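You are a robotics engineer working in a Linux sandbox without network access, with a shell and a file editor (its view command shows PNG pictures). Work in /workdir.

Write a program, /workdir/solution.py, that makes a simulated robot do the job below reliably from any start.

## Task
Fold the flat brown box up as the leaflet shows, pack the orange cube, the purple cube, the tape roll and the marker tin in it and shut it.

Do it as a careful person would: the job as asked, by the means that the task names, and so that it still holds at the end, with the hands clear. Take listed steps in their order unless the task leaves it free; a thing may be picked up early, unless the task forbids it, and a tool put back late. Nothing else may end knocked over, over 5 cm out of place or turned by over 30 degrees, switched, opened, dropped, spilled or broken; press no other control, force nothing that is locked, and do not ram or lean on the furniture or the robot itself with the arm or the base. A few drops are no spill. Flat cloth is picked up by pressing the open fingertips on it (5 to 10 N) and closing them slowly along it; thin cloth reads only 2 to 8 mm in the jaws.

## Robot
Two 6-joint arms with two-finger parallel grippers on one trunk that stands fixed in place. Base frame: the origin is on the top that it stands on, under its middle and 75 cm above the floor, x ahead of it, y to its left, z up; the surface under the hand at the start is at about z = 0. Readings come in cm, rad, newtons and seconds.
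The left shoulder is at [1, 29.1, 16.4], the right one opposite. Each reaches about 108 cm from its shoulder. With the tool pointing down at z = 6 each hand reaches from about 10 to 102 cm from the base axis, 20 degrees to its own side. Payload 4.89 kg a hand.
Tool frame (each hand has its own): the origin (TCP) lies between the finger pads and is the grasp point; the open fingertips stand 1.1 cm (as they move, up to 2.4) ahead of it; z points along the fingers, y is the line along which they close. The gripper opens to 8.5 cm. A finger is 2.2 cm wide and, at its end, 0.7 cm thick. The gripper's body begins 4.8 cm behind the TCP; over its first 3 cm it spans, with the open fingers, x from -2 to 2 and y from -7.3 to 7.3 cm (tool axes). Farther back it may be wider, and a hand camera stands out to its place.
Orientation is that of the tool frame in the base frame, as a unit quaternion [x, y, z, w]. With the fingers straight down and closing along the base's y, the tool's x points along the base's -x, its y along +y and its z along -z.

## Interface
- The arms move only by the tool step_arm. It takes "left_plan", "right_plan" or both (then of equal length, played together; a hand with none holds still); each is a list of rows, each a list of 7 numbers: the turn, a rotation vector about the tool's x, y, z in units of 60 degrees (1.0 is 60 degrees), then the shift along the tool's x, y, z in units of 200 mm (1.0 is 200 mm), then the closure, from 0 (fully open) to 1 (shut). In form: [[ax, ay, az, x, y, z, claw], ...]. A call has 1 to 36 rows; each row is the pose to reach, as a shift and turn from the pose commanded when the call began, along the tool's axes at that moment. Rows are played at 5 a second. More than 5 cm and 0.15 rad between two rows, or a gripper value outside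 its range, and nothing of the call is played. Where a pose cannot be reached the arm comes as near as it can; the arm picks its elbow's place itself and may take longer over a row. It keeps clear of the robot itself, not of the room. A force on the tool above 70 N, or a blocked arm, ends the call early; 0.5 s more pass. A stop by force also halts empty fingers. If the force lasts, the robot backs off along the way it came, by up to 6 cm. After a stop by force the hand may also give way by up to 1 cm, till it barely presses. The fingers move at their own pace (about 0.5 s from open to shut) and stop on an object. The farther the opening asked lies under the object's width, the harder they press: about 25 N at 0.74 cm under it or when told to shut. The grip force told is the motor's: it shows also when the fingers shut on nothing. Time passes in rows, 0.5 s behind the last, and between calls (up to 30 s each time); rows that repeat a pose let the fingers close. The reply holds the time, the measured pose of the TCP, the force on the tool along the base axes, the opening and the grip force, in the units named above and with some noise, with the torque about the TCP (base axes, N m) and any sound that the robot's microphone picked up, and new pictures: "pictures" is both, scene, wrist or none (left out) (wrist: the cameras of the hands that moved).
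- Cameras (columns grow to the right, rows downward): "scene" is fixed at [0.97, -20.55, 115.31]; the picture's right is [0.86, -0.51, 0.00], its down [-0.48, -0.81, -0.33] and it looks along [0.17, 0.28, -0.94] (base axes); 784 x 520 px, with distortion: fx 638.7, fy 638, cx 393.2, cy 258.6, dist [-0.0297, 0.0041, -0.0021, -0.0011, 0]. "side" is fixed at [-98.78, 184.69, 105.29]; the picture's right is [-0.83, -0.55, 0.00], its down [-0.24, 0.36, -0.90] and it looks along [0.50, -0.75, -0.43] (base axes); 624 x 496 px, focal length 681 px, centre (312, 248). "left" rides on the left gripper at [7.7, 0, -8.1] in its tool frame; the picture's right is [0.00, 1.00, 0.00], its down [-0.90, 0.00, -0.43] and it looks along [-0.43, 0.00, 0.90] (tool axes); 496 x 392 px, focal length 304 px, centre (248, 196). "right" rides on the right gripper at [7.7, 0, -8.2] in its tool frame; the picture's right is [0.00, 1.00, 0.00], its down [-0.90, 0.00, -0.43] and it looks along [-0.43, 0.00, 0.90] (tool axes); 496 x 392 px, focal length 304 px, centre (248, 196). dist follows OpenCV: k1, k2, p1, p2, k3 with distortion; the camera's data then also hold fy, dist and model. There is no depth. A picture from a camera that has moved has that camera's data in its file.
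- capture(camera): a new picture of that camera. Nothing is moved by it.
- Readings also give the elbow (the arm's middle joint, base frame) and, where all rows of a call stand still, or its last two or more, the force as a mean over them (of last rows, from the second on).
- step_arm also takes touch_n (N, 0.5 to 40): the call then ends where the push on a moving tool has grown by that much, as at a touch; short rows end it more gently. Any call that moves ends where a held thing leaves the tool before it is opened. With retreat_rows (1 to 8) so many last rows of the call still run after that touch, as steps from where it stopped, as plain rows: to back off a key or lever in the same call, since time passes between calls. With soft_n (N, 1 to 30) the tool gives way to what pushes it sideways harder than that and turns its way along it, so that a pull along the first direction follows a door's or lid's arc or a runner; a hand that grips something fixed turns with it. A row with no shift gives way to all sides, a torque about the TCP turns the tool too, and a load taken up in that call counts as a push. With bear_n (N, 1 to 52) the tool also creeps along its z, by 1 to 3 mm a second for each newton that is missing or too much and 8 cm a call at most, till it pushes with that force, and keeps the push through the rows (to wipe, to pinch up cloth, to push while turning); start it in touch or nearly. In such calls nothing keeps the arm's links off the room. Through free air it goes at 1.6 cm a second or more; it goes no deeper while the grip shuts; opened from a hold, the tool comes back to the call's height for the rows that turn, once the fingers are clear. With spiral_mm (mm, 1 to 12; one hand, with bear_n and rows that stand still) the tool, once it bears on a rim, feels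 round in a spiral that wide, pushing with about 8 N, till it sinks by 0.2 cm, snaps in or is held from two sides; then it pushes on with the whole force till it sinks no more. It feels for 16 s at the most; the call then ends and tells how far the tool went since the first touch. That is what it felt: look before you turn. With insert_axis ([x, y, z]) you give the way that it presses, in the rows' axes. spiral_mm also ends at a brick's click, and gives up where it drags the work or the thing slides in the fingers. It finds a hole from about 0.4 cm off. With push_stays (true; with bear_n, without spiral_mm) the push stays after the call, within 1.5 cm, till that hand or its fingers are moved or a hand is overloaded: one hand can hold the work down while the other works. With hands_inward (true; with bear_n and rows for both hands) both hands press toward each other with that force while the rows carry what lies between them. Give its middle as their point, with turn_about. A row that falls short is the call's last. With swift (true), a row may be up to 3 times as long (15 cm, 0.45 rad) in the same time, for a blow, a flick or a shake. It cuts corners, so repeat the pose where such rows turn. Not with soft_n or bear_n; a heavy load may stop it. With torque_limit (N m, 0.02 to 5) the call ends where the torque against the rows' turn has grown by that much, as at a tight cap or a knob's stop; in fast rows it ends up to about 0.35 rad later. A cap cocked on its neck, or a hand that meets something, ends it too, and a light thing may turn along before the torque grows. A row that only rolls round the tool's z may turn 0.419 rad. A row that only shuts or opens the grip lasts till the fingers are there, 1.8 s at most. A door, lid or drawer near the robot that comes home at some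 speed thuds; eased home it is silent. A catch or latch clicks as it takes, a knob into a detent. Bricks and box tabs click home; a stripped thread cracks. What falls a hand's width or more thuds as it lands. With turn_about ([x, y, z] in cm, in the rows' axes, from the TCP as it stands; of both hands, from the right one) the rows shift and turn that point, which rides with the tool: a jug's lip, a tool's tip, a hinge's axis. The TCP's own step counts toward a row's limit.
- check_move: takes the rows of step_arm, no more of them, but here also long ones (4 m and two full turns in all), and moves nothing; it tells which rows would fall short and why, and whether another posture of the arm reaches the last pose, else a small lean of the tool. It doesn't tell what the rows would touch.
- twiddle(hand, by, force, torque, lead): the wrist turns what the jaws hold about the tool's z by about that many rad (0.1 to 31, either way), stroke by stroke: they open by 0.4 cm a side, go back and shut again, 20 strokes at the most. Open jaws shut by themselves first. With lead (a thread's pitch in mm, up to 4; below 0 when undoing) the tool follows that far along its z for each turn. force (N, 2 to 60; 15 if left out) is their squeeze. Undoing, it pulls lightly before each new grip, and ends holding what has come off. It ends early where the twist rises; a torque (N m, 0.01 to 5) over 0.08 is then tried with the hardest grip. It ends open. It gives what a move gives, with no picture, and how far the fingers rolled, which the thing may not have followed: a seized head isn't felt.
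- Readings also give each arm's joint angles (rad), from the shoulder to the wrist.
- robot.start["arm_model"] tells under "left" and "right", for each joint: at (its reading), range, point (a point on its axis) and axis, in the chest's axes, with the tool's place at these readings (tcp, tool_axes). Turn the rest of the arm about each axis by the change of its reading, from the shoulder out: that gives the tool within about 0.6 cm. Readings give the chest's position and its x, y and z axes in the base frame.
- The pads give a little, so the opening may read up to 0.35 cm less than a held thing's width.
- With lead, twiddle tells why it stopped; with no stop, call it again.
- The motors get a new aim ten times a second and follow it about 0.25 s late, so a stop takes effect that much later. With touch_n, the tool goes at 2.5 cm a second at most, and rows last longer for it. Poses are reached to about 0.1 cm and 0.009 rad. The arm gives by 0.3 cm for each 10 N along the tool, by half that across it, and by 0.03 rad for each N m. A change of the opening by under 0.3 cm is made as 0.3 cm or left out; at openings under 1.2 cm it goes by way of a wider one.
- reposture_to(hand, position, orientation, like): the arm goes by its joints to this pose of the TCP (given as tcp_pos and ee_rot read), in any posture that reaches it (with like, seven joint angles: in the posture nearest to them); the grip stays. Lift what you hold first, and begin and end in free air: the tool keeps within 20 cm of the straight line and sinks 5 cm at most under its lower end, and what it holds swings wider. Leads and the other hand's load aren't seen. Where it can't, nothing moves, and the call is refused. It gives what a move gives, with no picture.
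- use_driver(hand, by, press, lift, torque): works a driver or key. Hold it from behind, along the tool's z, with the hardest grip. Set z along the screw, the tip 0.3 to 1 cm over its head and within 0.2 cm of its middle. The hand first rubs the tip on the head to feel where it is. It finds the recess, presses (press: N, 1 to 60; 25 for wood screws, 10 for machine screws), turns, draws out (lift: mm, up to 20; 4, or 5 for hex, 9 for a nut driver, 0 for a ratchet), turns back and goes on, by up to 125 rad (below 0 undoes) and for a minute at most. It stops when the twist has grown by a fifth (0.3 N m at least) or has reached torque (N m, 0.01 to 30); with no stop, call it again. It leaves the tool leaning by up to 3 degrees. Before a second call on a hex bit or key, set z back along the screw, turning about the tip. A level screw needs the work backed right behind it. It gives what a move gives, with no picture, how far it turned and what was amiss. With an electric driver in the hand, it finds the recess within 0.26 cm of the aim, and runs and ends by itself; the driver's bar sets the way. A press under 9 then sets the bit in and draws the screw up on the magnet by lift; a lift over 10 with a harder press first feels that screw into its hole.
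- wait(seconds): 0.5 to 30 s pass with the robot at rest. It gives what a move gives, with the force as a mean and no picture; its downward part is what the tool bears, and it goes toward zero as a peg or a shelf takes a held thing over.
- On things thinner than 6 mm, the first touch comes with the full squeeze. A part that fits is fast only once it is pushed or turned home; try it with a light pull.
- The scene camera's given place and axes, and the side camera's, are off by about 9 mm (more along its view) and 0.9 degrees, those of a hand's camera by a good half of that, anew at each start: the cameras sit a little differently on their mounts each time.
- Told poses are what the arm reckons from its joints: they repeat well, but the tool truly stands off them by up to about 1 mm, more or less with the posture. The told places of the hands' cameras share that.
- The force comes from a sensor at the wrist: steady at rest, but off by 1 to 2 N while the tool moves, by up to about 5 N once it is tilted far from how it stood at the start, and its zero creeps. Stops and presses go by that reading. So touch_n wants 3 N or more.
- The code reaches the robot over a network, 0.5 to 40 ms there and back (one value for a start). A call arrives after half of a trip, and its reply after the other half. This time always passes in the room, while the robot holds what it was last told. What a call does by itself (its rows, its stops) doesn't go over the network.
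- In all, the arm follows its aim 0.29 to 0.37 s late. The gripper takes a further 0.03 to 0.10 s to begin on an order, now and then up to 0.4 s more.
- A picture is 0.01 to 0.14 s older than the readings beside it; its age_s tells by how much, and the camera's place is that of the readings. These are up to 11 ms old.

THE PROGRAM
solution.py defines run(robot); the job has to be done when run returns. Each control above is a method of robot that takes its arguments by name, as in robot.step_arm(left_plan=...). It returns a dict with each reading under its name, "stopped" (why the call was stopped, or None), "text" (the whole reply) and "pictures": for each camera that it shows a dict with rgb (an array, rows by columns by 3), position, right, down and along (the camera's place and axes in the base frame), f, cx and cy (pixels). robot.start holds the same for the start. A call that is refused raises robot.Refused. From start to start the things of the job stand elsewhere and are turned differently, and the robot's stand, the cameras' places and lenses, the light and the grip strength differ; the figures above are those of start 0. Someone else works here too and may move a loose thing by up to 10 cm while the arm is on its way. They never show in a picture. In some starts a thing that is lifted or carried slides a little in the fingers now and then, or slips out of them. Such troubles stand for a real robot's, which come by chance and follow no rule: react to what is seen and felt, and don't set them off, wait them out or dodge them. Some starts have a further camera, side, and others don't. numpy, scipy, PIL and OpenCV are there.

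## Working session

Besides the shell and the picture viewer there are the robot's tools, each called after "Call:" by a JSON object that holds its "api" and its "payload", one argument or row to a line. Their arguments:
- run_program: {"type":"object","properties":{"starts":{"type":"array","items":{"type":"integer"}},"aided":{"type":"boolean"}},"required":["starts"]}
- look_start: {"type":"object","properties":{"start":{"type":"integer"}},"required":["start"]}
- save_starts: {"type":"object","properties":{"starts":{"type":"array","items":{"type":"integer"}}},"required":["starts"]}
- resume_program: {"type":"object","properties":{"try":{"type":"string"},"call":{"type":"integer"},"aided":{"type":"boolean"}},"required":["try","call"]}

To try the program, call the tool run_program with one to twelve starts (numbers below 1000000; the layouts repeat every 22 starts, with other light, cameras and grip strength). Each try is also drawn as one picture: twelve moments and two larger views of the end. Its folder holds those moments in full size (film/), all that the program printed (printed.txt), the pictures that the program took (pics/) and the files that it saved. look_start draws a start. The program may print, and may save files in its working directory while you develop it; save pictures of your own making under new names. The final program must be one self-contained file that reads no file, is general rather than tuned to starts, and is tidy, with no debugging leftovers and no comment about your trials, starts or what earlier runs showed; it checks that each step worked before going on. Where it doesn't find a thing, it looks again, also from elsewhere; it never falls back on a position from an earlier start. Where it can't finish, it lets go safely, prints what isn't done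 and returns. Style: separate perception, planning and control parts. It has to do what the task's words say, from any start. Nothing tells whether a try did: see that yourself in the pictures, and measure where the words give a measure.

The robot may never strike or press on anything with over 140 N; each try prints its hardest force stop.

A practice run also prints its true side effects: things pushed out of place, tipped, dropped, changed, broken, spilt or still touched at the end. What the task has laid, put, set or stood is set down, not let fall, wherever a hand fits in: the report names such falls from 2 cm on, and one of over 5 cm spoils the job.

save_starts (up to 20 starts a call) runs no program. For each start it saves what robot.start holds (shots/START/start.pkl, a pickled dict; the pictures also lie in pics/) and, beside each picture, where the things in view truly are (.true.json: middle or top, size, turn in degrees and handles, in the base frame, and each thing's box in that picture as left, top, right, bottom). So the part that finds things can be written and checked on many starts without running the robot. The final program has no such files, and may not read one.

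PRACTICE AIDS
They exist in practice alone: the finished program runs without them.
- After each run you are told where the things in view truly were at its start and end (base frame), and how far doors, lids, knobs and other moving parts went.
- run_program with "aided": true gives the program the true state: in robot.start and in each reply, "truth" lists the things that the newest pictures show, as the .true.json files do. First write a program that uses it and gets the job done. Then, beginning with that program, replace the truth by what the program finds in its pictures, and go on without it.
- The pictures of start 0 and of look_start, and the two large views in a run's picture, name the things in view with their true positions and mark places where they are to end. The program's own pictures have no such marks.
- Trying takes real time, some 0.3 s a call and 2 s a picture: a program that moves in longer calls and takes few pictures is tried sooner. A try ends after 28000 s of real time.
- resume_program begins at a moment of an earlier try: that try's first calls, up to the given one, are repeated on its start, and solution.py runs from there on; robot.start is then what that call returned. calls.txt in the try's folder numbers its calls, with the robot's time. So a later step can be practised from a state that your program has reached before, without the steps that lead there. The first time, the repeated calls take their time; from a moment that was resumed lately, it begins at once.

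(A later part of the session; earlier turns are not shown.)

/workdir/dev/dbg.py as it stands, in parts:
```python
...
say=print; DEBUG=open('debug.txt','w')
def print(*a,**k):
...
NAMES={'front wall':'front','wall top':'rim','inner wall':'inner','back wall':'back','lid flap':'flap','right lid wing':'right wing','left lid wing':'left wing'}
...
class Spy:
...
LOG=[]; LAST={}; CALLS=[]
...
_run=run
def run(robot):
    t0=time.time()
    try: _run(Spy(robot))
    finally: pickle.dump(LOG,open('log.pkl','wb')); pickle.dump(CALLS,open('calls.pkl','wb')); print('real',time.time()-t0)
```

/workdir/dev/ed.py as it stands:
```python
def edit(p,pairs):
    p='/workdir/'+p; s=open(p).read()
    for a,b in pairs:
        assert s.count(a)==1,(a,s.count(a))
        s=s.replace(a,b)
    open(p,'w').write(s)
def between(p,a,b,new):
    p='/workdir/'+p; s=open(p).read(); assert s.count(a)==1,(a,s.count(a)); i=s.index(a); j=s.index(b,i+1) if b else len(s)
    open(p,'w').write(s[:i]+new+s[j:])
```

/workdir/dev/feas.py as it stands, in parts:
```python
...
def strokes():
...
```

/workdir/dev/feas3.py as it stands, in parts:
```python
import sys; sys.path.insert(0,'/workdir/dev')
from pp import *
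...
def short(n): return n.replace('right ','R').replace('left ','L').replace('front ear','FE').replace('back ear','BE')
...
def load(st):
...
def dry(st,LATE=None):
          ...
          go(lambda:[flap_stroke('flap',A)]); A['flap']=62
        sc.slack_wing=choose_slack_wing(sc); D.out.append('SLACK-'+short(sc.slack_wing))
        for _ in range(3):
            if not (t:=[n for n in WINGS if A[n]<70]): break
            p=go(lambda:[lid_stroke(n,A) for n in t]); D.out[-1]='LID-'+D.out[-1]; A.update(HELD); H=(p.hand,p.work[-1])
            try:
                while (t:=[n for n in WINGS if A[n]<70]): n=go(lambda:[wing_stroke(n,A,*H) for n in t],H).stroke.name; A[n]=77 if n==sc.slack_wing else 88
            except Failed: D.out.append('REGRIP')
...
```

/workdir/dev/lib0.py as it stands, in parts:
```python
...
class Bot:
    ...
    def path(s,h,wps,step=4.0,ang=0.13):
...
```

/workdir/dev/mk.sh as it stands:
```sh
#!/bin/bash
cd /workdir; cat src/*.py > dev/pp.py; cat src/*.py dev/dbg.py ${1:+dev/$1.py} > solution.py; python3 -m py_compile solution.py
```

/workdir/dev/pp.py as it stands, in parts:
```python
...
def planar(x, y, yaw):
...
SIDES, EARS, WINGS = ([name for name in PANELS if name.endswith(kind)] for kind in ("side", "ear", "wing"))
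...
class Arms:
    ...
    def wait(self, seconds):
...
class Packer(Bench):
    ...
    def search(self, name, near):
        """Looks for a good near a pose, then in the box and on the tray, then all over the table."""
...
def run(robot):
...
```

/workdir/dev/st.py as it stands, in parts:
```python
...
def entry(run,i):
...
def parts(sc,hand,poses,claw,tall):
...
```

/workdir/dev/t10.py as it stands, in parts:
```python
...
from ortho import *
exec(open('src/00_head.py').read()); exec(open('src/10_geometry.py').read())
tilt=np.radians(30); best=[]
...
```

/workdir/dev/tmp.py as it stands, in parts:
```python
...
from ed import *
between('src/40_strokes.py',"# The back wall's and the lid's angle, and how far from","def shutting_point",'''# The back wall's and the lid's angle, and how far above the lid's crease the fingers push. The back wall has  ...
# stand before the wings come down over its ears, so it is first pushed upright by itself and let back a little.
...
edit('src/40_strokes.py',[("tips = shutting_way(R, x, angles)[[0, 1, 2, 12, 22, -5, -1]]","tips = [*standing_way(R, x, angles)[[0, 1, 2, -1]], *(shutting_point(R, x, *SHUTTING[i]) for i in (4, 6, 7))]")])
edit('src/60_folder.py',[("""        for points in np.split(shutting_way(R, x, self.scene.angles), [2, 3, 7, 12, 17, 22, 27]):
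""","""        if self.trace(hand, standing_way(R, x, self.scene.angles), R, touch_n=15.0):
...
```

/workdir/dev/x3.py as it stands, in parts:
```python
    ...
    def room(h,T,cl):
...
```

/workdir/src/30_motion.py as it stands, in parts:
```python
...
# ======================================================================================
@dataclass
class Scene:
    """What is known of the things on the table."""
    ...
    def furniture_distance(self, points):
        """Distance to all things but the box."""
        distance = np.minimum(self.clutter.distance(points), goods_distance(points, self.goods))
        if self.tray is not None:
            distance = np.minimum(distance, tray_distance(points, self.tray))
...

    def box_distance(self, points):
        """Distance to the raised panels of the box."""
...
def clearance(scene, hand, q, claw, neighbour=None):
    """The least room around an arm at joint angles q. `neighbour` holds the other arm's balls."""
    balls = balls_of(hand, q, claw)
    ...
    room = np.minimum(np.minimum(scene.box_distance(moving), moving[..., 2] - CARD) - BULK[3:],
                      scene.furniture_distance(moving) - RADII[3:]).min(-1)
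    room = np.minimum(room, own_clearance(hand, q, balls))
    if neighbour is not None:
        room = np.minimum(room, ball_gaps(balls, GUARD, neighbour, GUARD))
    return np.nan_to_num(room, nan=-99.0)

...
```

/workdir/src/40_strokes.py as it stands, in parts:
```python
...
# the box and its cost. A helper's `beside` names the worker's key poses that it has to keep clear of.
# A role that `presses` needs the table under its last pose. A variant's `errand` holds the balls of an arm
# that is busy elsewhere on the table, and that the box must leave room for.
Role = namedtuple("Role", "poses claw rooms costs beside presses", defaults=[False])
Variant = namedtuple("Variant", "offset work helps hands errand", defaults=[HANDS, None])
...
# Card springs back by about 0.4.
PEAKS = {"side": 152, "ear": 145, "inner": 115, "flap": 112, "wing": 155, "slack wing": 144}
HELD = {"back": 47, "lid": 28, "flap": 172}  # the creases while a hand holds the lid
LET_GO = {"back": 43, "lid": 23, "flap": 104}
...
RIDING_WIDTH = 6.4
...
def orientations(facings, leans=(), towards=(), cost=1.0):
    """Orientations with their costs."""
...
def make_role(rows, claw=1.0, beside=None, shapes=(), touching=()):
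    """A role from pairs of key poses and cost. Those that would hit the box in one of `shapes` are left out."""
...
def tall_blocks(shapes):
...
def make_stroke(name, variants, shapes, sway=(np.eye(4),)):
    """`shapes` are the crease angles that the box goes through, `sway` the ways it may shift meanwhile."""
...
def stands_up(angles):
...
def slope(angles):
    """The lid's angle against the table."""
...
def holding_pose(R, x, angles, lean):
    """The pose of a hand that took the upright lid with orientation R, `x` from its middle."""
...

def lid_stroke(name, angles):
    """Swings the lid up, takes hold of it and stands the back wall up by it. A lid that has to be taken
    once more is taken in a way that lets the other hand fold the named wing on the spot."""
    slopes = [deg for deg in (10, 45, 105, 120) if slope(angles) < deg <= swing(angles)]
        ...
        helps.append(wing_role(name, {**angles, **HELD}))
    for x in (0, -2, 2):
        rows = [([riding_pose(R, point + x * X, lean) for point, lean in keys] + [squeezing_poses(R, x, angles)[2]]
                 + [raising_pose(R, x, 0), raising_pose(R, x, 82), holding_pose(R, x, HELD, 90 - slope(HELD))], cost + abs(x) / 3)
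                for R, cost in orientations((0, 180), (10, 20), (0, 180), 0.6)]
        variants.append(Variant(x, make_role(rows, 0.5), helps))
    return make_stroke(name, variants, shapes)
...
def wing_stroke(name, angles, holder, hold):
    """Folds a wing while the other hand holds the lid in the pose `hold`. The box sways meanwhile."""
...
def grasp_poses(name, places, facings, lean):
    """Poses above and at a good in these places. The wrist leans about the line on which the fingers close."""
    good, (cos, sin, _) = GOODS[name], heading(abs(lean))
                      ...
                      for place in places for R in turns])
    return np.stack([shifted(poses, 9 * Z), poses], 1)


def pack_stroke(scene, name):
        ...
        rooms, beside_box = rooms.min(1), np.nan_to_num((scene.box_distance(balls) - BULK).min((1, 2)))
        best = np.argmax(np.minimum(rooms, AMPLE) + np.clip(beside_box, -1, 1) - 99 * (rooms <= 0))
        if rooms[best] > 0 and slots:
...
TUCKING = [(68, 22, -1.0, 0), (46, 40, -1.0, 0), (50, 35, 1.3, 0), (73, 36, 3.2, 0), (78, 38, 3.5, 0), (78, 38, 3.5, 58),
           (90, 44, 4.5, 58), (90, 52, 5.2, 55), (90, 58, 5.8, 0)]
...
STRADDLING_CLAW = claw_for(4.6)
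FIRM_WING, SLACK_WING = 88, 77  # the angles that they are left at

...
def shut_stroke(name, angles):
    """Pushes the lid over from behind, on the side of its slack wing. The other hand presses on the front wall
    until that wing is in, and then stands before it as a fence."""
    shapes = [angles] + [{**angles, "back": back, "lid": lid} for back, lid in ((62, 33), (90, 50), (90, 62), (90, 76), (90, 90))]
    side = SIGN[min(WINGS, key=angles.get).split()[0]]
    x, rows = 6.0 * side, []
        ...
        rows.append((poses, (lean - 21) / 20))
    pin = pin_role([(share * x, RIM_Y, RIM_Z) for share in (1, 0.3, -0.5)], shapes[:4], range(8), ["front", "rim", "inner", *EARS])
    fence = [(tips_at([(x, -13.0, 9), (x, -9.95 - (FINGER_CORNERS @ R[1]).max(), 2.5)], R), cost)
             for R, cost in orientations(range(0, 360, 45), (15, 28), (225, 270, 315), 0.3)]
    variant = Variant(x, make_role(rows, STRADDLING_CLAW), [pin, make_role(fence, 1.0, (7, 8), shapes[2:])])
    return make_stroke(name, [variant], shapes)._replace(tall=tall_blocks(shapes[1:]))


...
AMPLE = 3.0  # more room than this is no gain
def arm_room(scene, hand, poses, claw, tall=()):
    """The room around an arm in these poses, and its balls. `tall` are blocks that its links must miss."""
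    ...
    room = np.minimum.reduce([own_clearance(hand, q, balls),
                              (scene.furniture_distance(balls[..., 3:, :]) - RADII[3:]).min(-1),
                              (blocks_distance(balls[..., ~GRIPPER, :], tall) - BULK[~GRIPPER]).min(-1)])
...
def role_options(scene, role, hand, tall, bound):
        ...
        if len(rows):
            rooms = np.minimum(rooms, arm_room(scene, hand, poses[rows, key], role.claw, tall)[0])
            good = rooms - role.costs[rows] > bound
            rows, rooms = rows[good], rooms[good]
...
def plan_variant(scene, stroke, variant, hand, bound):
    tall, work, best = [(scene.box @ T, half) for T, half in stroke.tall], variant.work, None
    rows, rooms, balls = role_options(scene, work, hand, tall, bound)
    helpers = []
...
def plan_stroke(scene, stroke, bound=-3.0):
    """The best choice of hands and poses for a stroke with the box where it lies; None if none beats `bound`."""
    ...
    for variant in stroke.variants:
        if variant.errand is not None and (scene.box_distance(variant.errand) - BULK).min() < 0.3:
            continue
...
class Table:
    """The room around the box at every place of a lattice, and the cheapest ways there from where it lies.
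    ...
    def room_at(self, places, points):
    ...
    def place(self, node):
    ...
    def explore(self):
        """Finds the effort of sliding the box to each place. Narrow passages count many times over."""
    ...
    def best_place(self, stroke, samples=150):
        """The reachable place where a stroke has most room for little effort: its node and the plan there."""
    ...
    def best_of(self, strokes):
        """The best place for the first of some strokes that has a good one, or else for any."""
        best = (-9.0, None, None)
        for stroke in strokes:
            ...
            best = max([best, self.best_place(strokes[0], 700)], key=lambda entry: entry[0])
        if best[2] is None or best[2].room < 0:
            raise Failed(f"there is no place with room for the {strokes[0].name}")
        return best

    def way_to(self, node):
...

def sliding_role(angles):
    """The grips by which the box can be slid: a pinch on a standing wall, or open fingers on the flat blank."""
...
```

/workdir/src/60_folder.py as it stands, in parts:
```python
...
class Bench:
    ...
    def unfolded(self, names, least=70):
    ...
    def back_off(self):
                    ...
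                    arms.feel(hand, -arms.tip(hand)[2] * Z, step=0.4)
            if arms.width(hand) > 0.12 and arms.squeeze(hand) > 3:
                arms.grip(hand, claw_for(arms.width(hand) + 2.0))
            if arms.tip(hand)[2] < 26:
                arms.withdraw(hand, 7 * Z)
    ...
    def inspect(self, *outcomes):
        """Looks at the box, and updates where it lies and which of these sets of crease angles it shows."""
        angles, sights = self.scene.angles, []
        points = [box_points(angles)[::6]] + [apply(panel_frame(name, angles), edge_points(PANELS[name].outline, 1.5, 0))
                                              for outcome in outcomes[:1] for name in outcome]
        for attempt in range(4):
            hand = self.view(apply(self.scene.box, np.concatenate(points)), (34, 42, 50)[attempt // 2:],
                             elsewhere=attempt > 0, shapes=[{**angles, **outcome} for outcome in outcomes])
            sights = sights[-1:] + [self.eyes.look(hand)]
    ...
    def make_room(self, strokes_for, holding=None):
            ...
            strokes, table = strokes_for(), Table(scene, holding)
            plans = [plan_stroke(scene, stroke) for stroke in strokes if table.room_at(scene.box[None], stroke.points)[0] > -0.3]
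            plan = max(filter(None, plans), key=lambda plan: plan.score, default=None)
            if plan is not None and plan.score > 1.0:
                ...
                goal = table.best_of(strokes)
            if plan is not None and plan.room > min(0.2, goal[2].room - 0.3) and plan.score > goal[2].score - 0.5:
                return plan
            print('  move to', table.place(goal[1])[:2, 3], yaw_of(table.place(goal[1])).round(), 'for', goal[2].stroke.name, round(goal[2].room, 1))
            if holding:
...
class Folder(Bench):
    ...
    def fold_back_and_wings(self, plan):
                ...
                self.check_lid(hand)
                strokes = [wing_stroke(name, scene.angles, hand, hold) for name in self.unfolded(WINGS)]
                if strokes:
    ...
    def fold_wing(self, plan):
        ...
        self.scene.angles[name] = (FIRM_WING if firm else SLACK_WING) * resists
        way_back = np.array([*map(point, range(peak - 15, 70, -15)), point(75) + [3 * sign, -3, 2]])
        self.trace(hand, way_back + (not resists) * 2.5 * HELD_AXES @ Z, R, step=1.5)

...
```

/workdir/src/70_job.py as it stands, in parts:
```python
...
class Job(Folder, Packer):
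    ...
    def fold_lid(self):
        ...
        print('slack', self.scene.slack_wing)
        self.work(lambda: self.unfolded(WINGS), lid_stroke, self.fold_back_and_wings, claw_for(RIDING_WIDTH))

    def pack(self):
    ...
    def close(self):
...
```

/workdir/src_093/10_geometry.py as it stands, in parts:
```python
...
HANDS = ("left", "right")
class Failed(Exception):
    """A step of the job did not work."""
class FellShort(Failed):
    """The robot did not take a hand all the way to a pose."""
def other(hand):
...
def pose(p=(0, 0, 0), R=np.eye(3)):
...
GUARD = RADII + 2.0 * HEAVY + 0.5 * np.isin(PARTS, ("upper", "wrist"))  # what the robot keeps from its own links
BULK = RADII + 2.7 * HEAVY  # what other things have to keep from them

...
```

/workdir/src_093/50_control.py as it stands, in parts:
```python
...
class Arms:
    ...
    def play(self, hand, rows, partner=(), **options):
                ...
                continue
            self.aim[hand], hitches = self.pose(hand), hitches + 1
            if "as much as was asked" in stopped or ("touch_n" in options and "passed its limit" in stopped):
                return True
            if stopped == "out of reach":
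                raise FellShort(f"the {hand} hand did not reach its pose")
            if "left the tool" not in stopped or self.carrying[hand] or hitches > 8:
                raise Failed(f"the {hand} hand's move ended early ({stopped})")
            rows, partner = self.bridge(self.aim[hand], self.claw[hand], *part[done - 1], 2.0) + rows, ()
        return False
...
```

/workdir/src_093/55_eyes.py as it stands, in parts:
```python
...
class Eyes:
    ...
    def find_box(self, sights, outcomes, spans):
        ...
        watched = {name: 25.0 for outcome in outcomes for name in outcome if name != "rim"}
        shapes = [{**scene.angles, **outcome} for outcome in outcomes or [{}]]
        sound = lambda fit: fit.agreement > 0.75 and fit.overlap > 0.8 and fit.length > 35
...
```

View /workdir/runs/106_start8/film.png

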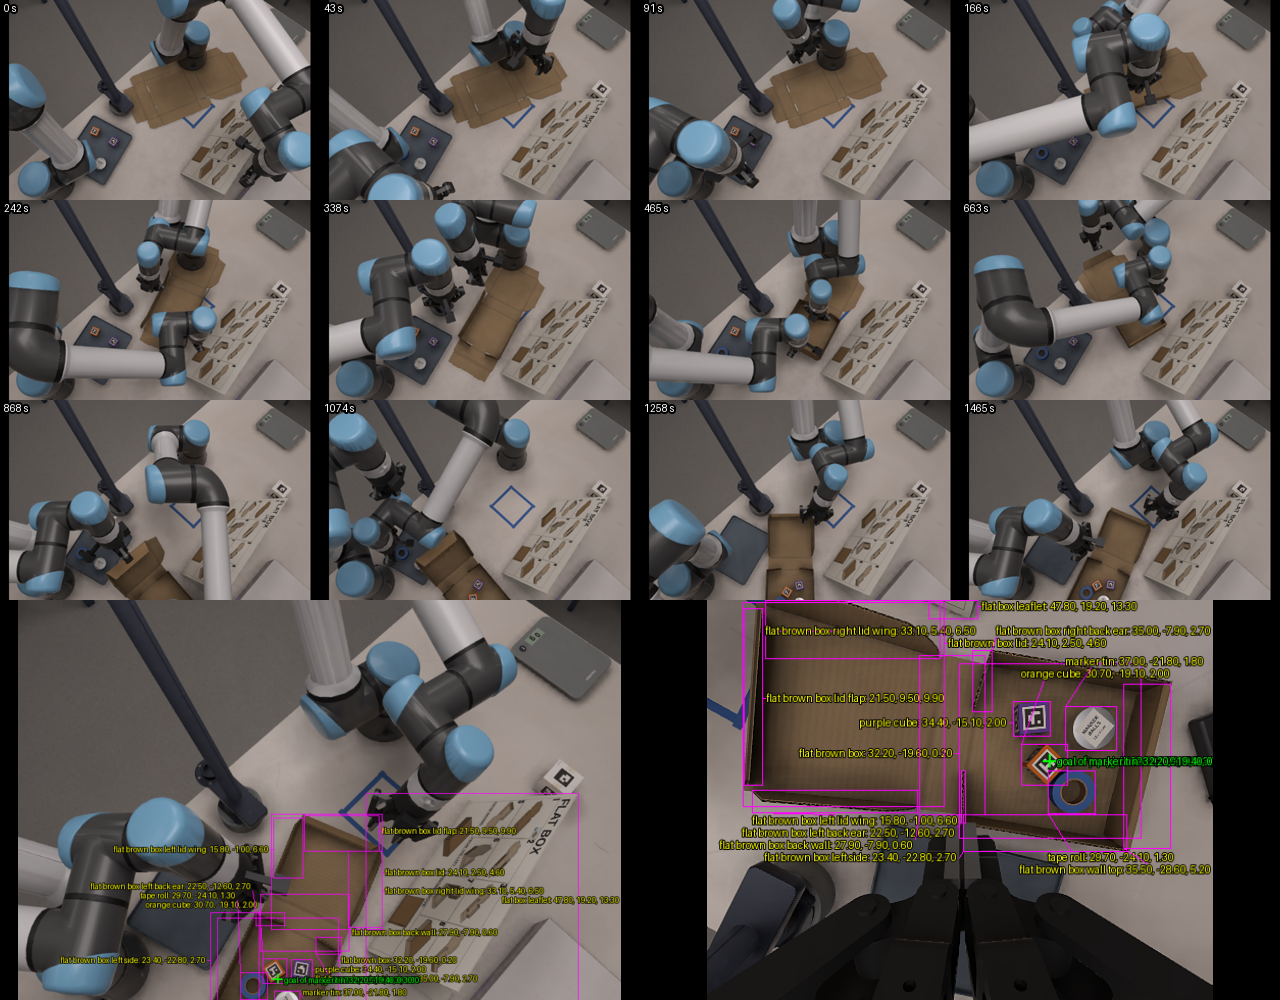

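```bash
cd /workdir && cp -r src src_106 && cat > dev/e1.py <<'E'
import sys; sys.path.insert(0,'/workdir/dev')
from ed import *
edit('src/10_geometry.py',[
('BULK = RADII + 2.7 * HEAVY  # what other things have to keep from them','GIRTH = RADII + 1.8 * (PARTS == "fore")  # what the furniture has to keep from them\nBULK = GIRTH + 2.7 * HEAVY  # and the box'),
])
edit('src/30_motion.py',[
('''@dataclass
class Scene:''','''FAR_CORNER = np.array([46.0, 60.0])  # beyond it, on either side, the survey does not tell how tall things are


@dataclass
class Scene:'''),
('''        distance = np.minimum(self.clutter.distance(points), goods_distance(points, self.goods))
''','''        from_corners = np.hypot(np.maximum(FAR_CORNER[0] - points[..., 0], 0), np.maximum(FAR_CORNER[1] - np.abs(points[..., 1]), 0))
        distance = np.minimum.reduce([self.clutter.distance(points), goods_distance(points, self.goods), from_corners])
'''),
('scene.furniture_distance(moving) - RADII[3:]','scene.furniture_distance(moving) - GIRTH[3:]'),
('''    """The least room around an arm at joint angles q. `neighbour` holds the other arm's balls."""''','''    """The least room around an arm at joint angles q. `neighbour` holds the other arm's balls; room toward
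    it counts for less, as the robot refuses moves that bring its arms close."""'''),
('room = np.minimum(room, ball_gaps(balls, GUARD, neighbour, GUARD))','room = np.minimum(room, 0.6 * ball_gaps(balls, GUARD, neighbour, GUARD))'),
])
edit('src/40_strokes.py',[
('''# A role that `presses` needs the table under its last pose. A variant's `errand` holds the balls of an arm
# that is busy elsewhere on the table, and that the box must leave room for.
Role = namedtuple("Role", "poses claw rooms costs beside presses", defaults=[False])''',
'''# A role that `presses` needs the table under its last pose. The arm's links have to miss the stroke's `tall` blocks,
# or those that the role gives for each key pose. A variant's `errand` holds the balls of an arm that is busy
# elsewhere on the table, and that the box must leave room for.
Role = namedtuple("Role", "poses claw rooms costs beside presses tall", defaults=[False, None])'''),
('"slack wing": 144','"slack wing": 130'),
('FIRM_WING, SLACK_WING = 88, 77','FIRM_WING, SLACK_WING = 88, 71'),
('''def lid_stroke(name, angles):
    """Swings the lid up, takes hold of it and stands the back wall up by it. A lid that has to be taken
    once more is taken in a way that lets the other hand fold the named wing on the spot."""''',
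'''LID_GRIPS = [(x, R, cost + abs(x) / 3) for x in (0, -2, 2) for R, cost in orientations((0, 180), (10, 20), (0, 180), 0.6)]


def lid_stroke(name, angles, hands=HANDS, grips=LID_GRIPS):
    """Swings the lid up, takes hold of it and stands the back wall up by it. A lid that has to be taken
    once more is taken in a way that lets the other hand fold the named wing on the spot."""'''),
('''    for x in (0, -2, 2):
        rows = [([riding_pose''','''    for x in dict.fromkeys(grip[0] for grip in grips):
        rows = [([riding_pose'''),
('''holding_pose(R, x, HELD, 90 - slope(HELD))], cost + abs(x) / 3)
                for R, cost in orientations((0, 180), (10, 20), (0, 180), 0.6)]
        variants.append(Variant(x, make_role(rows, 0.5), helps))''','''holding_pose(R, x, HELD, 90 - slope(HELD))], cost)
                for at, R, cost in grips if at == x]
        variants.append(Variant(x, make_role(rows, 0.5), helps, hands))'''),
('''    return np.stack([shifted(poses, 9 * Z), poses], 1)
''','''    return np.stack([shifted(poses, 9 * Z), poses, shifted(poses, 4.5 * Z)], 1)
'''),
('''    """Poses above and at a good in these places.''','''    """Poses above a good in these places, at it, and halfway.'''),
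('np.minimum(rooms, AMPLE) + np.clip(beside_box, -1, 1) - 99','np.minimum(rooms, AMPLE) + np.clip(beside_box, -1, 2) - 99'),
('(scene.box_distance(variant.errand) - BULK).min() < 0.3','(scene.box_distance(variant.errand) - BULK).min() < 1.0'),
('''    variant = Variant(x, make_role(rows, STRADDLING_CLAW), [pin, make_role(fence, 1.0, (7, 8), shapes[2:])])
    return make_stroke(name, [variant], shapes)._replace(tall=tall_blocks(shapes[1:]))
''','''    stages = [shapes[:1]] * 2 + [shapes[:2], shapes[2:4]] + [[shape] for shape in shapes[4:8] + shapes[-1:]]
    work = make_role(rows, STRADDLING_CLAW)._replace(tall=[tall_blocks(each) for each in stages])
    fence = make_role(fence, 1.0, (7, 8), shapes[7:])._replace(tall=[tall_blocks(shapes[7:])] * 2)
    return make_stroke(name, [Variant(x, work, [pin, fence])], shapes)
'''),
('''    shapes = [angles] + [{**angles, "back": back, "lid": lid} for back, lid in ((62, 33), (90, 50), (90, 62), (90, 76), (90, 90))]
''','''    passed = [(50, 31), (65, 20), (88, 23), *(stage[:2] for stage in TUCKING[-4:]), (90, 76), (90, 90)]
    shapes = [angles] + [{**angles, "back": back, "lid": lid} for back, lid in passed]
'''),
('for share in (1, 0.3, -0.5)], shapes[:4], range(8)','for share in (1, 0.3, -0.5)], shapes[:8], range(8)'),
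('(scene.furniture_distance(balls[..., 3:, :]) - RADII[3:]).min(-1),','(scene.furniture_distance(balls[..., 3:, :]) - GIRTH[3:]).min(-1),'),
('''            rooms = np.minimum(rooms, arm_room(scene, hand, poses[rows, key], role.claw, tall)[0])
''','''            blocks = [(scene.box @ T, half) for T, half in (role.tall[key] if role.tall else tall)]
            rooms = np.minimum(rooms, arm_room(scene, hand, poses[rows, key], role.claw, blocks)[0])
'''),
('''    tall, work, best = [(scene.box @ T, half) for T, half in stroke.tall], variant.work, None
''','''    tall, work, best = stroke.tall, variant.work, None
'''),
('''        """The best place for the first of some strokes that has a good one, or else for any."""
        best = (-9.0, None, None)''','''        """The best place for the first of some strokes that has a good one, or else for any; None if none has room."""
        best = (-9.0, None, None)'''),
('''        if best[2] is None or best[2].room < 0:
            raise Failed(f"there is no place with room for the {strokes[0].name}")
        return best
''','''        return best if best[2] is not None and best[2].room >= 0 else None
'''),
('''def sliding_role(angles):''','''def choose_lid_grip(scene):
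    """The hand and grip with which the lid can be taken and then kept in hand while both its wings are folded."""
    table, found, best = Table(scene), [], (-99.0, HANDS, LID_GRIPS)
    table.explore()
    for hand, facing in product(HANDS, (1, -1)):
        grips = [grip for grip in LID_GRIPS if facing * grip[1][0, 0] > 0]
        score, node, plan = table.best_place(lid_stroke("lid", scene.angles, [hand], grips))
        if plan is not None and plan.room > 0:
            found.append((score, node, plan, grips))
    for score, node, plan, grips in sorted(found, key=lambda entry: -entry[0]):
        angles, holding = {**scene.angles, **HELD}, (plan.hand, plan.work[-1])
        towing = Table(replace(scene, box=table.place(node), angles=angles), holding)
        towing.explore()
        merit = min(score + 0.5, *(towing.best_place(wing_stroke(name, angles, *holding))[0] for name in WINGS))
        grips = [grip for grip in grips if np.allclose(holding_pose(grip[1], grip[0], HELD, 90 - slope(HELD)), plan.work[-1])]
        print('   grip?', plan.hand, plan.offset, plan.work[-1][:3, 0].round(1), round(score, 1), round(merit, 1))
        best = max(best, (merit, [plan.hand], grips), key=lambda entry: entry[0])
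        if merit > 0.7:
            break
    return best[1:]


def sliding_role(angles):'''),
])
edit('src/50_control.py',[
('''            self.aim[hand], hitches = self.pose(hand), hitches + 1
            if "as much as was asked" in stopped or ("touch_n" in options and "passed its limit" in stopped):
                return True
            if stopped == "out of reach":
                raise FellShort(f"the {hand} hand did not reach its pose")
            if "left the tool" not in stopped or self.carrying[hand] or hitches > 8:
                raise Failed(f"the {hand} hand's move ended early ({stopped})")
''','''            self.aim[hand], hitches, helper = self.pose(hand), hitches + 1, other(hand)
            if f"({helper} hand)" in stopped and self.pressing[helper] and hitches < 4:
                self.aim[helper] = self.pose(helper)
                self.press(helper, 0.8 * self.pressing[helper])
            elif "as much as was asked" in stopped or ("touch_n" in options and "passed its limit" in stopped):
                return True
            elif stopped == "out of reach":
                raise FellShort(f"the {hand} hand did not reach its pose")
            elif "left the tool" not in stopped or self.carrying[hand] or hitches > 8:
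                raise Failed(f"the {hand} hand's move ended early ({stopped})")
'''),
])
edit('src/60_folder.py',[
('''            if arms.width(hand) > 0.12 and arms.squeeze(hand) > 3:
                arms.grip(hand, claw_for(arms.width(hand) + 2.0))
''','''            if arms.width(hand) > 0.12 and (arms.squeeze(hand) > 3 or arms.width(hand) < 3):
                arms.grip(hand, claw_for(max(arms.width(hand) + 2.0, 5.0)))
'''),
('''        angles, sights = self.scene.angles, []
        points =''','''        angles, sights = self.scene.angles, []
        outcomes = outcomes or [{name: angles[name] for name in ("back", "lid") if slope(angles) > 10}]
        points ='''),
('''            plans = [plan_stroke(scene, stroke) for stroke in strokes if table.room_at(scene.box[None], stroke.points)[0] > -0.3]
''','''            fitting = [stroke for stroke in strokes if table.room_at(scene.box[None], stroke.points)[0] > (-1.2 if holding else -0.3)]
            plans = [plan_stroke(scene, stroke) for stroke in fitting]
'''),
('''            if plan is not None and plan.room > min(0.2, goal[2].room - 0.3) and plan.score > goal[2].score - 0.5:
                return plan
''','''            if goal is None and (plan is None or plan.room < 0):
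                raise Failed(f"there is no place with room for the {strokes[0].name}")
            if goal is None or plan and plan.room > min(0.2, goal[2].room - 0.3) and plan.score > goal[2].score - 0.5:
                return plan
'''),
('for name in self.unfolded(WINGS)]','for name in self.unfolded(WINGS, 45)]'),
('''        way_back = np.array([*map(point, range(peak - 15, 70, -15)), point(75) + [3 * sign, -3, 2]])
''','''        way_back = np.array([*map(point, np.linspace(peak - 15, 30, 8))])
'''),
])
edit('src/55_eyes.py',[('for outcome in outcomes or [{}]]','for outcome in outcomes]')])
edit('src/70_job.py',[
('''        self.work(lambda: self.unfolded(WINGS), lid_stroke, self.fold_back_and_wings, claw_for(RIDING_WIDTH))
''','''        chosen = choose_lid_grip(self.scene)
        stroke_for = lambda name, angles: lid_stroke(name, angles, *([] if stands_up(angles) else chosen))
        self.work(lambda: self.unfolded(WINGS, 45), stroke_for, self.fold_back_and_wings, claw_for(RIDING_WIDTH))
'''),
])
edit('dev/feas3.py',[
("D.out.append('SLACK-'+short(sc.slack_wing))","D.out.append('SLACK-'+short(sc.slack_wing)); t1=time.time()\n        buf=io.StringIO()\n        with contextlib.redirect_stdout(buf): chosen=choose_lid_grip(sc)\n        D.out.append('{'+' '.join(buf.getvalue().split())+f' {time.time()-t1:.0f}s'+'}')"),
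("lid_stroke(n,A) for n in t]","lid_stroke(n,A,*([] if stands_up(A) else chosen)) for n in t]"),
("A[n]=77 if","A[n]=71 if"),
])
edit('dev/feas4.py',[("A[w]=77","A[w]=71")])
E
python3 dev/e1.py && bash dev/mk.sh && export OMP_NUM_THREADS=1 && (timeout 500 python3 dev/feas4.py 0 1 2 3 4 5 6 7 8 9 > /tmp/a.txt & timeout 500 python3 dev/feas4.py 10 11 12 13 14 15 16 17 18 19 > /tmp/b.txt; wait); cat /tmp/a.txt /tmp/b.txt
```

```text
0 from 18,18,85 Rwing: r room 1.4 score 0.5 tot -0.0 at 16,13,-100 2s | Lwing: l room 0.5 score -0.1 tot -0.2 at 26,16,75 2s
1 from 18,18,85 Rwing: r room 1.4 score 0.6 tot -0.4 at 16,13,-100 2s | Lwing: l room 0.5 score -0.1 tot -0.3 at 19,9,40 2s
2 from 18,18,85 Rwing: r room 0.5 score -0.1 tot -0.6 at 12,19,-95 3s | Lwing: l room 0.5 score -0.1 tot -0.2 at 24,10,50 3s
3 from 17,-10,-10 Rwing: l room 1.5 score 0.6 tot 0.6 at 17,-6,-5 1s | Lwing: l room 0.5 score -0.1 tot -0.4 at 19,9,40 2s
4 from 18,18,85 Rwing: r room -0.2 score -0.8 tot -1.5 at 13,17,-100 2s | Lwing: l room 0.4 score -0.2 tot -0.9 at 13,18,70 2s
5 from 18,17,80 Rwing: l room 1.0 score 0.1 tot -0.2 at 27,2,0 3s | Lwing: l room 0.5 score -0.1 tot -0.3 at 20,8,40 2s
6 from 18,18,85 Rwing: l room 0.9 score 0.1 tot -0.2 at 27,17,-10 3s | Lwing: l room 0.5 score -0.1 tot -0.2 at 29,13,60 3s
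7 from 16,-15,100 Rwing: l room 1.5 score 0.6 tot -0.1 at 17,-6,-5 2s | Lwing: l room 0.3 score 0.0 tot -0.8 at 26,12,55 2s
8 from 18,18,85 Rwing: l room 1.5 score 0.6 tot 0.0 at 33,-15,35 3s | Lwing: l room 0.5 score -0.1 tot -0.3 at 22,10,45 3s
9 from 17,18,85 Rwing: l room -0.8 score -1.4 tot -2.6 at 16,-1,-10 3s | Lwing: l room 0.5 score -0.4 tot -0.8 at 12,18,70 2s
10 from 18,18,85 Rwing: r room 0.3 score -0.0 tot -1.5 at 7,20,-100 3s | Lwing: l room 0.5 score -0.1 tot -0.2 at 21,10,45 2s
11 from 20,-10,10 Rwing: l room 1.5 score 0.9 tot 0.9 at 20,-11,5 2s | Lwing: l room 1.5 score 0.6 tot 0.4 at 16,-18,-55 3s
12 from 18,18,85 Rwing: l room 1.5 score 0.6 tot 0.2 at 15,11,-35 2s | Lwing: l room 0.5 score -0.1 tot -0.2 at 29,18,80 2s
13 from 18,18,85 Rwing: r room -0.2 score -1.0 tot -1.6 at 15,14,-100 2s | Lwing: l room 0.4 score -0.2 tot -0.9 at 13,18,70 2s
14 from 18,16,80 Rwing: r room 0.9 score 0.1 tot -0.4 at 18,11,-100 2s | Lwing: l room 0.5 score -0.1 tot -0.2 at 23,11,50 2s
15 from 16,16,75 Rwing: l room -3.5 score -3.5 tot -5.6 at 9,14,-40 3s | Lwing: l room 0.4 score -0.2 tot -0.8 at 13,18,70 2s
16 from 18,18,85 Rwing: r room 1.2 score 0.4 tot -0.5 at 16,12,-100 3s | Lwing: l room 0.5 score -0.1 tot -0.3 at 19,9,40 2s
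17 from 20,-10,10 Rwing: l room 1.5 score 0.9 tot 0.9 at 19,-11,10 2s | Lwing: l room 1.1 score 0.2 tot 0.0 at 15,-16,-45 3s
18 from 18,18,85 Rwing: r room 1.5 score 0.6 tot 0.1 at 17,15,-100 2s | Lwing: l room 0.5 score -0.1 tot -0.2 at 26,13,55 2s
19 from 18,18,85 Rwing: r room 0.5 score -0.3 tot -1.2 at 15,13,-100 2s | Lwing: l room 0.5 score -0.1 tot -0.3 at 18,9,40 2s
```

```bash
cd /workdir && cat > dev/feas6.py <<'E'
import sys; sys.path.insert(0,'/workdir/dev')
from feas4 import *
from st import parts
def show(st,w,place):
    sc=load(st); A=sc.angles
    A.update(dict.fromkeys(SIDES+EARS,84),front=90,inner=90,rim=90,**LET_GO); A.update(dict.fromkeys(WINGS,88)); sc.goods={}; A[w]=71
    sc.box=planar(*place); s=shut_stroke('shut',A); p=plan_stroke(sc,s); v=s.variants[0]
    print(st,w,place,p.hand,round(p.room,2),round(p.score,2),'work rooms',v.work.rooms,v.work.costs)
    B=[]
    for k,T in enumerate(p.work):
        d,b=parts(sc,p.hand,sc.box@T[None],v.work.claw,[(sc.box@t,h) for t,h in v.work.tall[k]]); B.append(b[0]); print('  key',k,d)
    for role,keys in zip(v.helps,p.helps):
        j=[i for i in range(len(role.poses)) if np.allclose(role.poses[i],keys)][0]
        d,b=parts(sc,other(p.hand),sc.box@keys,1.0,[(sc.box@t,h) for t,h in (role.tall[0] if role.tall else s.tall)])
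        print('  help',role.rooms[j].round(1),role.costs[j],d,[round(float(ball_gaps(b,GUARD,B[k],GUARD).min()),1) for k in role.beside], 'best rooms',np.sort(role.rooms)[-3:])
if __name__=='__main__':
  show(2,'left wing',(24,10,50)); show(1,'left wing',(19,9,40)); show(4,'left wing',(13,18,70)); show(3,'right wing',(17,-6,-5))
E
OMP_NUM_THREADS=1 python3 dev/feas6.py
```

```text
2 left wing (24, 10, 50) left 0.51 -0.09 work rooms [96.3 96.3 96.3] [0.   0.25 0.25]
  key 0 {}
  key 1 {}
  key 2 {'tall': (0.5, 0)}
  key 3 {'post': (1.3, 0), 'tall': (1.2, 0)}
  key 4 {'post': (1.7, 0)}
  key 5 {'post': (1.5, 0)}
  key 6 {'post': (1.9, 0)}
  key 7 {}
  key 8 {}
  help 3.1 0.6 {} [30.2, 30.0, 19.9, 16.0, 11.8, 9.1, 8.3, 11.1] best rooms [3.25 3.25 3.25]
  help 1.5 0.225 {} [13.4, 2.5] best rooms [1.45 1.47 1.47]
1 left wing (19, 9, 40) left 0.51 -0.09 work rooms [96.3 96.3 96.3] [0.   0.25 0.25]
  key 0 {}
  key 1 {'joint': (0.8, 0), 'self': (1.7, 0)}
  key 2 {'tall': (0.5, 0)}
  key 3 {'tall': (1.5, 0)}
  key 4 {}
  key 5 {'post': (2.0, 0)}
  key 6 {'post': (1.6, 0)}
  key 7 {'post': (0.9, 0)}
  key 8 {}
  help 3.1 0.6 {} [30.2, 30.2, 19.9, 16.0, 11.8, 9.1, 8.3, 11.1] best rooms [3.25 3.25 3.25]
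  help 1.5 0.225 {} [13.4, 2.5] best rooms [1.45 1.47 1.47]
4 left wing (13, 18, 70) left 0.45 -0.15 work rooms [96.3 96.3 96.3] [0.   0.25 0.25]
  key 0 {'tall': (1.3, 0)}
  key 1 {'tall': (1.3, 0)}
  key 2 {'tall': (0.5, 0)}
  key 3 {'post': (2.4, 0), 'tall': (1.6, 0)}
  key 4 {'post': (1.0, 0), 'tall': (2.1, 0)}
  key 5 {'post': (0.6, 0)}
  key 6 {'post': (0.6, 0)}
  key 7 {'post': (0.4, 0)}
  key 8 {}
  help 3.1 0.6 {} [23.0, 19.8, 13.6, 12.5, 11.8, 9.1, 8.3, 11.1] best rooms [3.25 3.25 3.25]
  help 1.5 0.225 {} [11.9, 2.5] best rooms [1.45 1.47 1.47]
3 right wing (17, -6, -5) left 1.47 0.62 work rooms [96.3 96.3 96.3] [0.   0.25 0.25]
  key 0 {}
  key 1 {'furn': (1.9, 0)}
  key 2 {'tall': (2.4, 0)}
  key 3 {'furn': (1.5, 0)}
  key 4 {}
  key 5 {}
  key 6 {}
  key 7 {}
  key 8 {'furn': (1.9, 0)}
  help 3.1 0.6 {} [30.3, 30.5, 20.0, 16.2, 12.0, 9.1, 8.2, 11.1] best rooms [3.25 3.25 3.25]
  help 1.5 0.225 {} [12.7, 1.9] best rooms [1.45 1.47 1.47]
```

```bash
cd /workdir && python3 - <<'E'
import sys; sys.path.insert(0,'/workdir/dev')
from ed import *
edit('src/40_strokes.py',[('[shapes[:1]] * 2 + [shapes[:2], shapes[2:4]]','[shapes[:1]] * 2 + [shapes[1:2], shapes[2:4]]')])
E
bash dev/mk.sh && export OMP_NUM_THREADS=1 && (timeout 570 python3 dev/feas3.py 0 1 2 3 4 5 6 7 8 9 > /tmp/a.txt 2>&1 & timeout 570 python3 dev/feas3.py 15 10 11 12 13 14 16 17 18 19 > /tmp/b.txt 2>&1; wait); cat /tmp/a.txt /tmp/b.txt | sed 's/.*flap:/flap:/' ; cut -c1-12 /tmp/a.txt /tmp/b.txt | tr '\n' ';'; grep -o "^[0-9]* .*flap:" /tmp/a.txt /tmp/b.txt | grep '!!'
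```

```text
flap:l2.9 SLACK-Rwing {grip? left 0 [1. 0. 0.2] -1.5 -1.0 33s} >(6,15,75) LID-Rwing:l1.0 tow(19,7,45) Rwing:l2.3 tow(26,20,95) Lwing:l2.2 orange:r2.3 purple:r2.2 tape r:r2.4 marker:r2.4 >(15,14,-100) shut:r1.3
flap:l3.0 SLACK-Lwing {grip? left 0 [1. 0. 0.2] -1.5 -1.0 10s} >(6,15,75) LID-Rwing:l1.0 tow(17,8,30) Rwing:l2.3 tow(22,22,100) Lwing:l2.2 orange:r2.4 purple:r2.5 >(12,17,-80) tape r:l2.3 marker:l2.0 >(19,9,40) shut:l0.8
flap:l3.0 SLACK-Lwing {grip? left 0 [1. 0. 0.2] -1.6 -1.1 12s} >(6,15,75) LID-Rwing:l1.0 tow(19,8,40) Rwing:l2.3 tow(27,18,85) Lwing:l2.2 orange:r2.5 purple:l1.8 tape r:r2.3 marker:r2.4 >(26,10,50) shut:l1.5
flap:l3.0 SLACK-Rwing {grip? left 0 [1. 0. 0.2] -1.4 -0.9 grip? left 0 [-0.9 0.1 0.3] -1.6 -1.1 grip? right 0 [-1. 0. -0.] -2.0 -2.7 47s} >(6,15,75) LID-Rwing:l1.0 tow(18,8,45) Rwing:l2.3 tow(28,19,85) Lwing:l2.2 orange:r2.2 purple:r2.2 tape r:r2.3 marker:r2.4 >(17,-7,-10) shut:l1.5
flap:l3.0 SLACK-Lwing {grip? left 0 [1. 0. 0.2] -1.5 -1.0 12s} >(6,15,75) LID-Rwing:l1.0 tow(23,20,100) Lwing:l2.0 tow(15,9,30) Rwing:l2.1 orange:r2.5 purple:l1.9 tape r:r2.3 marker:r2.0 >(22,21,85) shut:l0.8!!
flap:l3.0 SLACK-Lwing {grip? left 0 [1. 0. 0.2] -1.5 -1.0 37s} >(6,15,75) LID-Rwing:l1.0 tow(17,8,35) Rwing:l2.3 tow(27,18,85) Lwing:l2.2 orange:r2.5 purple:r2.5 >(27,12,100) tape r:l2.3 marker:l2.3 >(26,10,50) shut:l1.5
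flap:l3.0 SLACK-Lwing {grip? left 0 [1. 0. 0.2] 0.7 0.9 14s} >(35,17,90) LID-Rwing:l2.1 Lwing:l2.2 tow(30,12,70) Rwing:l1.9 orange:l2.4 purple:r2.5 tape r:r2.3 marker:l2.0 >(31,14,60) shut:l1.5
flap:l3.0 SLACK-Lwing {grip? left 0 [1. 0. 0.2] -1.4 -4.4 13s} >(6,15,75) LID-Rwing:l1.0 Lwing:l0.9 REGRIP >(9,19,-90) LID-Rwing:l2.1 Rwing:l2.2 orange:l2.5 purple:r2.4 tape r:l1.7 marker:r1.8 >(14,18,70) shut:l0.7!!
flap:l3.0 SLACK-Lwing {grip? left 0 [1. 0. 0.2] -1.5 -1.0 9s} >(6,15,75) LID-Rwing:l1.0 tow(17,8,30) Rwing:l2.3 tow(23,21,95) Lwing:l2.1 orange:r2.5 purple:r2.5 tape r:r2.2 marker:r2.5 >(24,15,70) shut:l0.5!!
flap:l3.0 SLACK-Rwing {grip? left 0 [1. 0. 0.] 1.7 0.8 100s} >(25,-20,5) LID-Rwing:l2.3 Lwing:l2.2 Rwing:l1.8 orange:r2.0 purple:r2.5 tape r:r2.3 marker:r2.0 >(23,-19,30) shut:l1.4
flap:l2.0 SLACK-Lwing {grip? left 0 [1. 0. 0.2] -1.4 -0.9 14s} >(6,15,75) LID-Rwing:l1.0 tow(28,14,80) Lwing:l2.2 tow(16,8,30) Rwing:l2.3 orange:r2.5 purple:l2.4 tape r:l1.6 marker:r2.3 >(26,14,50) shut:l1.0
flap:l3.0 SLACK-Lwing {grip? left 0 [1. 0. 0.2] -1.5 -1.0 10s} >(6,15,75) LID-Rwing:l1.0 tow(20,8,45) Rwing:l2.3 tow(23,21,95) Lwing:l2.1 orange:r2.5 purple:r2.3 >(21,11,65) tape r:l2.2 marker:r2.3 >(21,10,40) shut:l1.1
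flap:l3.0 SLACK-Lwing {grip? left -2 [0.9 0.1 0.3] 0.3 -0.5 grip? left -2 [-0.9 -0.1 -0.3] 0.1 -2.7 28s} >(27,2,50) LID-Rwing:l3.0 Rwing:l2.4 tow(28,7,100) Lwing:l0.8 orange:r2.5 purple:l2.5 tape r:l2.0 marker:l2.0 >(24,10,50) shut:l1.3
flap:l3.0 SLACK-Lwing {grip? left 0 [1. 0. 0.2] -1.5 -1.0 11s} >(6,15,75) LID-Rwing:l1.0 tow(18,7,45) Rwing:l2.3 tow(22,22,100) Lwing:l2.2 orange:r2.5 purple:r2.6 >(21,11,70) tape r:l2.3 marker:r2.3 >(22,9,40) shut:l1.1
0 8 73s Lsid;1 11 52s >(1;2 8 43s Rsid;3 8 100s Rsi;4 9 74s Rsid;5 9 72s Rsid;6 7 62s Rsid;15 9 146s Rs;10 8 40s Rsi;11 7 127s Rs;12 7 44s Rsi;13 9 50s Rsi;14 6 60s Lsi;16 10 58s Ls;
```

```bash
cd /workdir && export OMP_NUM_THREADS=1 && cat > dev/pr1.py <<'E'
import sys; sys.path.insert(0,'/workdir/dev')
from feas3 import *
import cProfile,pstats
sc=load(11); A=sc.angles; A.update(dict.fromkeys(SIDES+EARS,84),front=90,inner=90,rim=90,flap=62); sc.box=planar(25,-20,5)
cProfile.run('choose_lid_grip(sc)','/tmp/p.out'); pstats.Stats('/tmp/p.out').sort_stats('cumtime').print_stats(22)
E
(timeout 200 python3 dev/feas3.py 8 9 > /tmp/a.txt 2>&1 & timeout 200 python3 dev/pr1.py > /tmp/b.txt 2>&1; wait); cat /tmp/a.txt | sed 's/.*flap:/flap:/' ; cut -c1-150 /tmp/b.txt
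```

```text
flap:l3.0 SLACK-Rwing {grip? left 2 [ 0.9 -0.1 -0.3] 0.2 -3.0 grip? left 0 [-0.9 0.1 0.3] 0.1 0.5 78s} >(29,-13,15) LID-Rwing:l2.2 Lwing:l2.3 Rwing:l1.7 orange:r2.5 purple:l2.5 tape r:l1.2 marker:l2.4 shut:l1.5
flap:l3.0 SLACK-Lwing {grip? left 0 [1. 0. 0.2] -1.5 -1.0 13s} >(6,15,75) LID-Rwing:l1.0 tow(15,8,35) Rwing:l2.3 tow(19,19,85) Lwing:l1.2 orange:r2.6 purple:r2.4 >(10,18,-65) tape r:l2.1 marker:r2.4 >(12,18,70) shut:l0.5!!
   grip? left 0 [1. 0. 0.] 2.0 0.8
Thu Dec 24 16:00:44 2026    /tmp/p.out

         18466606 function calls (18456933 primitive calls) in 111.229 seconds

   Ordered by: cumulative time
   List reduced from 387 to 22 due to restriction <22>

   ncalls  tottime  percall  cumtime  percall filename:lineno(function)
        1    0.000    0.000  111.471  111.471 {built-in method builtins.exec}
        1    0.000    0.000  111.471  111.471 <string>:1(<module>)
        1    0.001    0.001  111.471  111.471 /workdir/dev/pp.py:1313(choose_lid_grip)
        6    0.030    0.005  107.864   17.977 /workdir/dev/pp.py:1248(best_place)
     1800    0.030    0.000  106.877    0.059 /workdir/dev/pp.py:1257(consider)
     1261    0.016    0.000  106.717    0.085 /workdir/dev/pp.py:1164(plan_stroke)
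     2833    0.330    0.000  106.700    0.038 /workdir/dev/pp.py:1140(plan_variant)
     4850    1.103    0.000   59.896    0.012 /workdir/dev/pp.py:1120(role_options)
    18457    0.501    0.000   57.754    0.003 /workdir/dev/pp.py:1110(arm_room)
    91641   36.615    0.000   50.051    0.001 /workdir/dev/pp.py:226(ball_gaps)
   974479   30.844    0.000   30.844    0.000 {method 'reduce' of 'numpy.ufunc' objects}
    18479    0.484    0.000   29.948    0.002 /workdir/dev/pp.py:332(blocks_distance)
   359385    9.615    0.000   29.411    0.000 /workdir/dev/pp.py:325(block_distance)
   383771    0.163    0.000   17.540    0.000 {method 'max' of 'numpy.ndarray' objects}
    18461    0.656    0.000   11.258    0.001 /workdir/dev/pp.py:685(furniture_distance)
    18457    0.990    0.000   10.089    0.001 /workdir/dev/pp.py:699(own_clearance)
   277342    0.140    0.000   10.041    0.000 {method 'sum' of 'numpy.ndarray' objects}
        3    0.000    0.000    5.617    1.872 /workdir/dev/pp.py:1326(<genexpr>)
    23307    0.329    0.000    4.368    0.000 /workdir/dev/pp.py:218(balls_of)
    18459    3.013    0.000    4.352    0.000 /workdir/dev/pp.py:247(rod_distance)
```

```bash
cd /workdir && python3 - <<'E'
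import sys; sys.path.insert(0,'/workdir/dev')
from ed import *
between('src/40_strokes.py','def choose_lid_grip(scene):','def sliding_role(angles):','''def choose_lid_grip(scene):
    """The hand and grip with which the lid can be taken and then kept in hand while both its wings are folded."""
    table, angles, best = Table(scene), {**scene.angles, **HELD}, (-99.0, HANDS, LID_GRIPS)
    table.explore()
    for hand, facing in product(HANDS, (1, -1)):
        grips = [(x, R, cost) for x, R, cost in LID_GRIPS if facing * R[0, 0] > 0]
        score, node, plan = table.best_place(lid_stroke("lid", scene.angles, [hand], grips), 100)
        if plan is None or plan.room < 0 or score + 0.5 < best[0]:
            continue
        hold = plan.work[-1]
        towing = Table(replace(scene, box=table.place(node), angles=angles), (hand, hold))
        towing.explore()
        merit = min(score + 0.5, *(towing.best_place(wing_stroke(name, angles, hand, hold))[0] for name in WINGS))
        grips = [(x, R, cost) for x, R, cost in grips if np.allclose(holding_pose(R, x, HELD, 90 - slope(HELD)), hold)]
        print('   grip?', plan.hand, plan.offset, plan.work[-1][:3, 0].round(1), round(score, 1), round(merit, 1))
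        best = max(best, (merit, [hand], grips), key=lambda entry: entry[0])
        if merit > 0.4:
            break
    return best[1:]


''')
edit('dev/dbg.py',[("    try: _run(Spy(robot))\n","""    try:
        spy=Spy(robot); _run(spy)
        if 'truth' in robot.start and LOG:
            for _ in range(2):
                spy.wait(seconds=30); spy.capture(camera=LOG[-1]['hand'])
                say('later',{short(NAMES.get(t['name'][15:],t['name'][15:])):t['now'] for t in spy.last['truth'] if re.search('lid|back wall|side',t['name']) and 'now' in t})
""")])
E
bash dev/mk.sh && export OMP_NUM_THREADS=1 && (timeout 100 python3 dev/feas3.py 1 > /tmp/a.txt 2>&1 & timeout 100 python3 dev/feas3.py 13 > /tmp/b.txt 2>&1; wait); cat /tmp/a.txt /tmp/b.txt; python3 -m pyflakes dev/pp.py 2>&1 | head
```

```text
1 11 52s >(14,17,0) Rside:r3.0 >(17,17,20) Lside:l2.7 RFE:r3.0 >(19,15,5) RBE:l3.0 >(18,19,25) LFE:r3.0 >(11,15,55) LBE:l3.0 inner:r3.0 roll:r2.9 >(21,11,70) flap:l3.0 SLACK-Lwing {grip? left 0 [1. 0. 0.2] -1.5 -1.0 10s} >(6,15,75) LID-Rwing:l1.0 tow(17,8,30) Rwing:l2.3 tow(22,22,100) Lwing:l2.2 orange:r2.4 purple:r2.5 >(12,17,-80) tape r:l2.3 marker:l2.0 >(19,9,40) shut:l0.8
13 9 49s Rside:r3.0 >(17,18,25) Lside:l2.7 RFE:r3.0 LFE:r2.0 >(21,13,0) RBE:l3.0 >(11,15,55) LBE:l3.0 inner:r3.0 roll:r2.9 >(22,11,75) flap:l3.0 SLACK-Lwing {grip? left 0 [1. 0. 0.2] -1.5 -1.0 10s} >(6,15,75) LID-Rwing:l1.0 tow(20,8,45) Rwing:l2.3 tow(23,21,95) Lwing:l2.1 orange:r2.5 purple:r2.3 >(21,11,65) tape r:l2.2 marker:r2.3 >(21,10,40) shut:l1.1
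python3.13: No module named pyflakes
```

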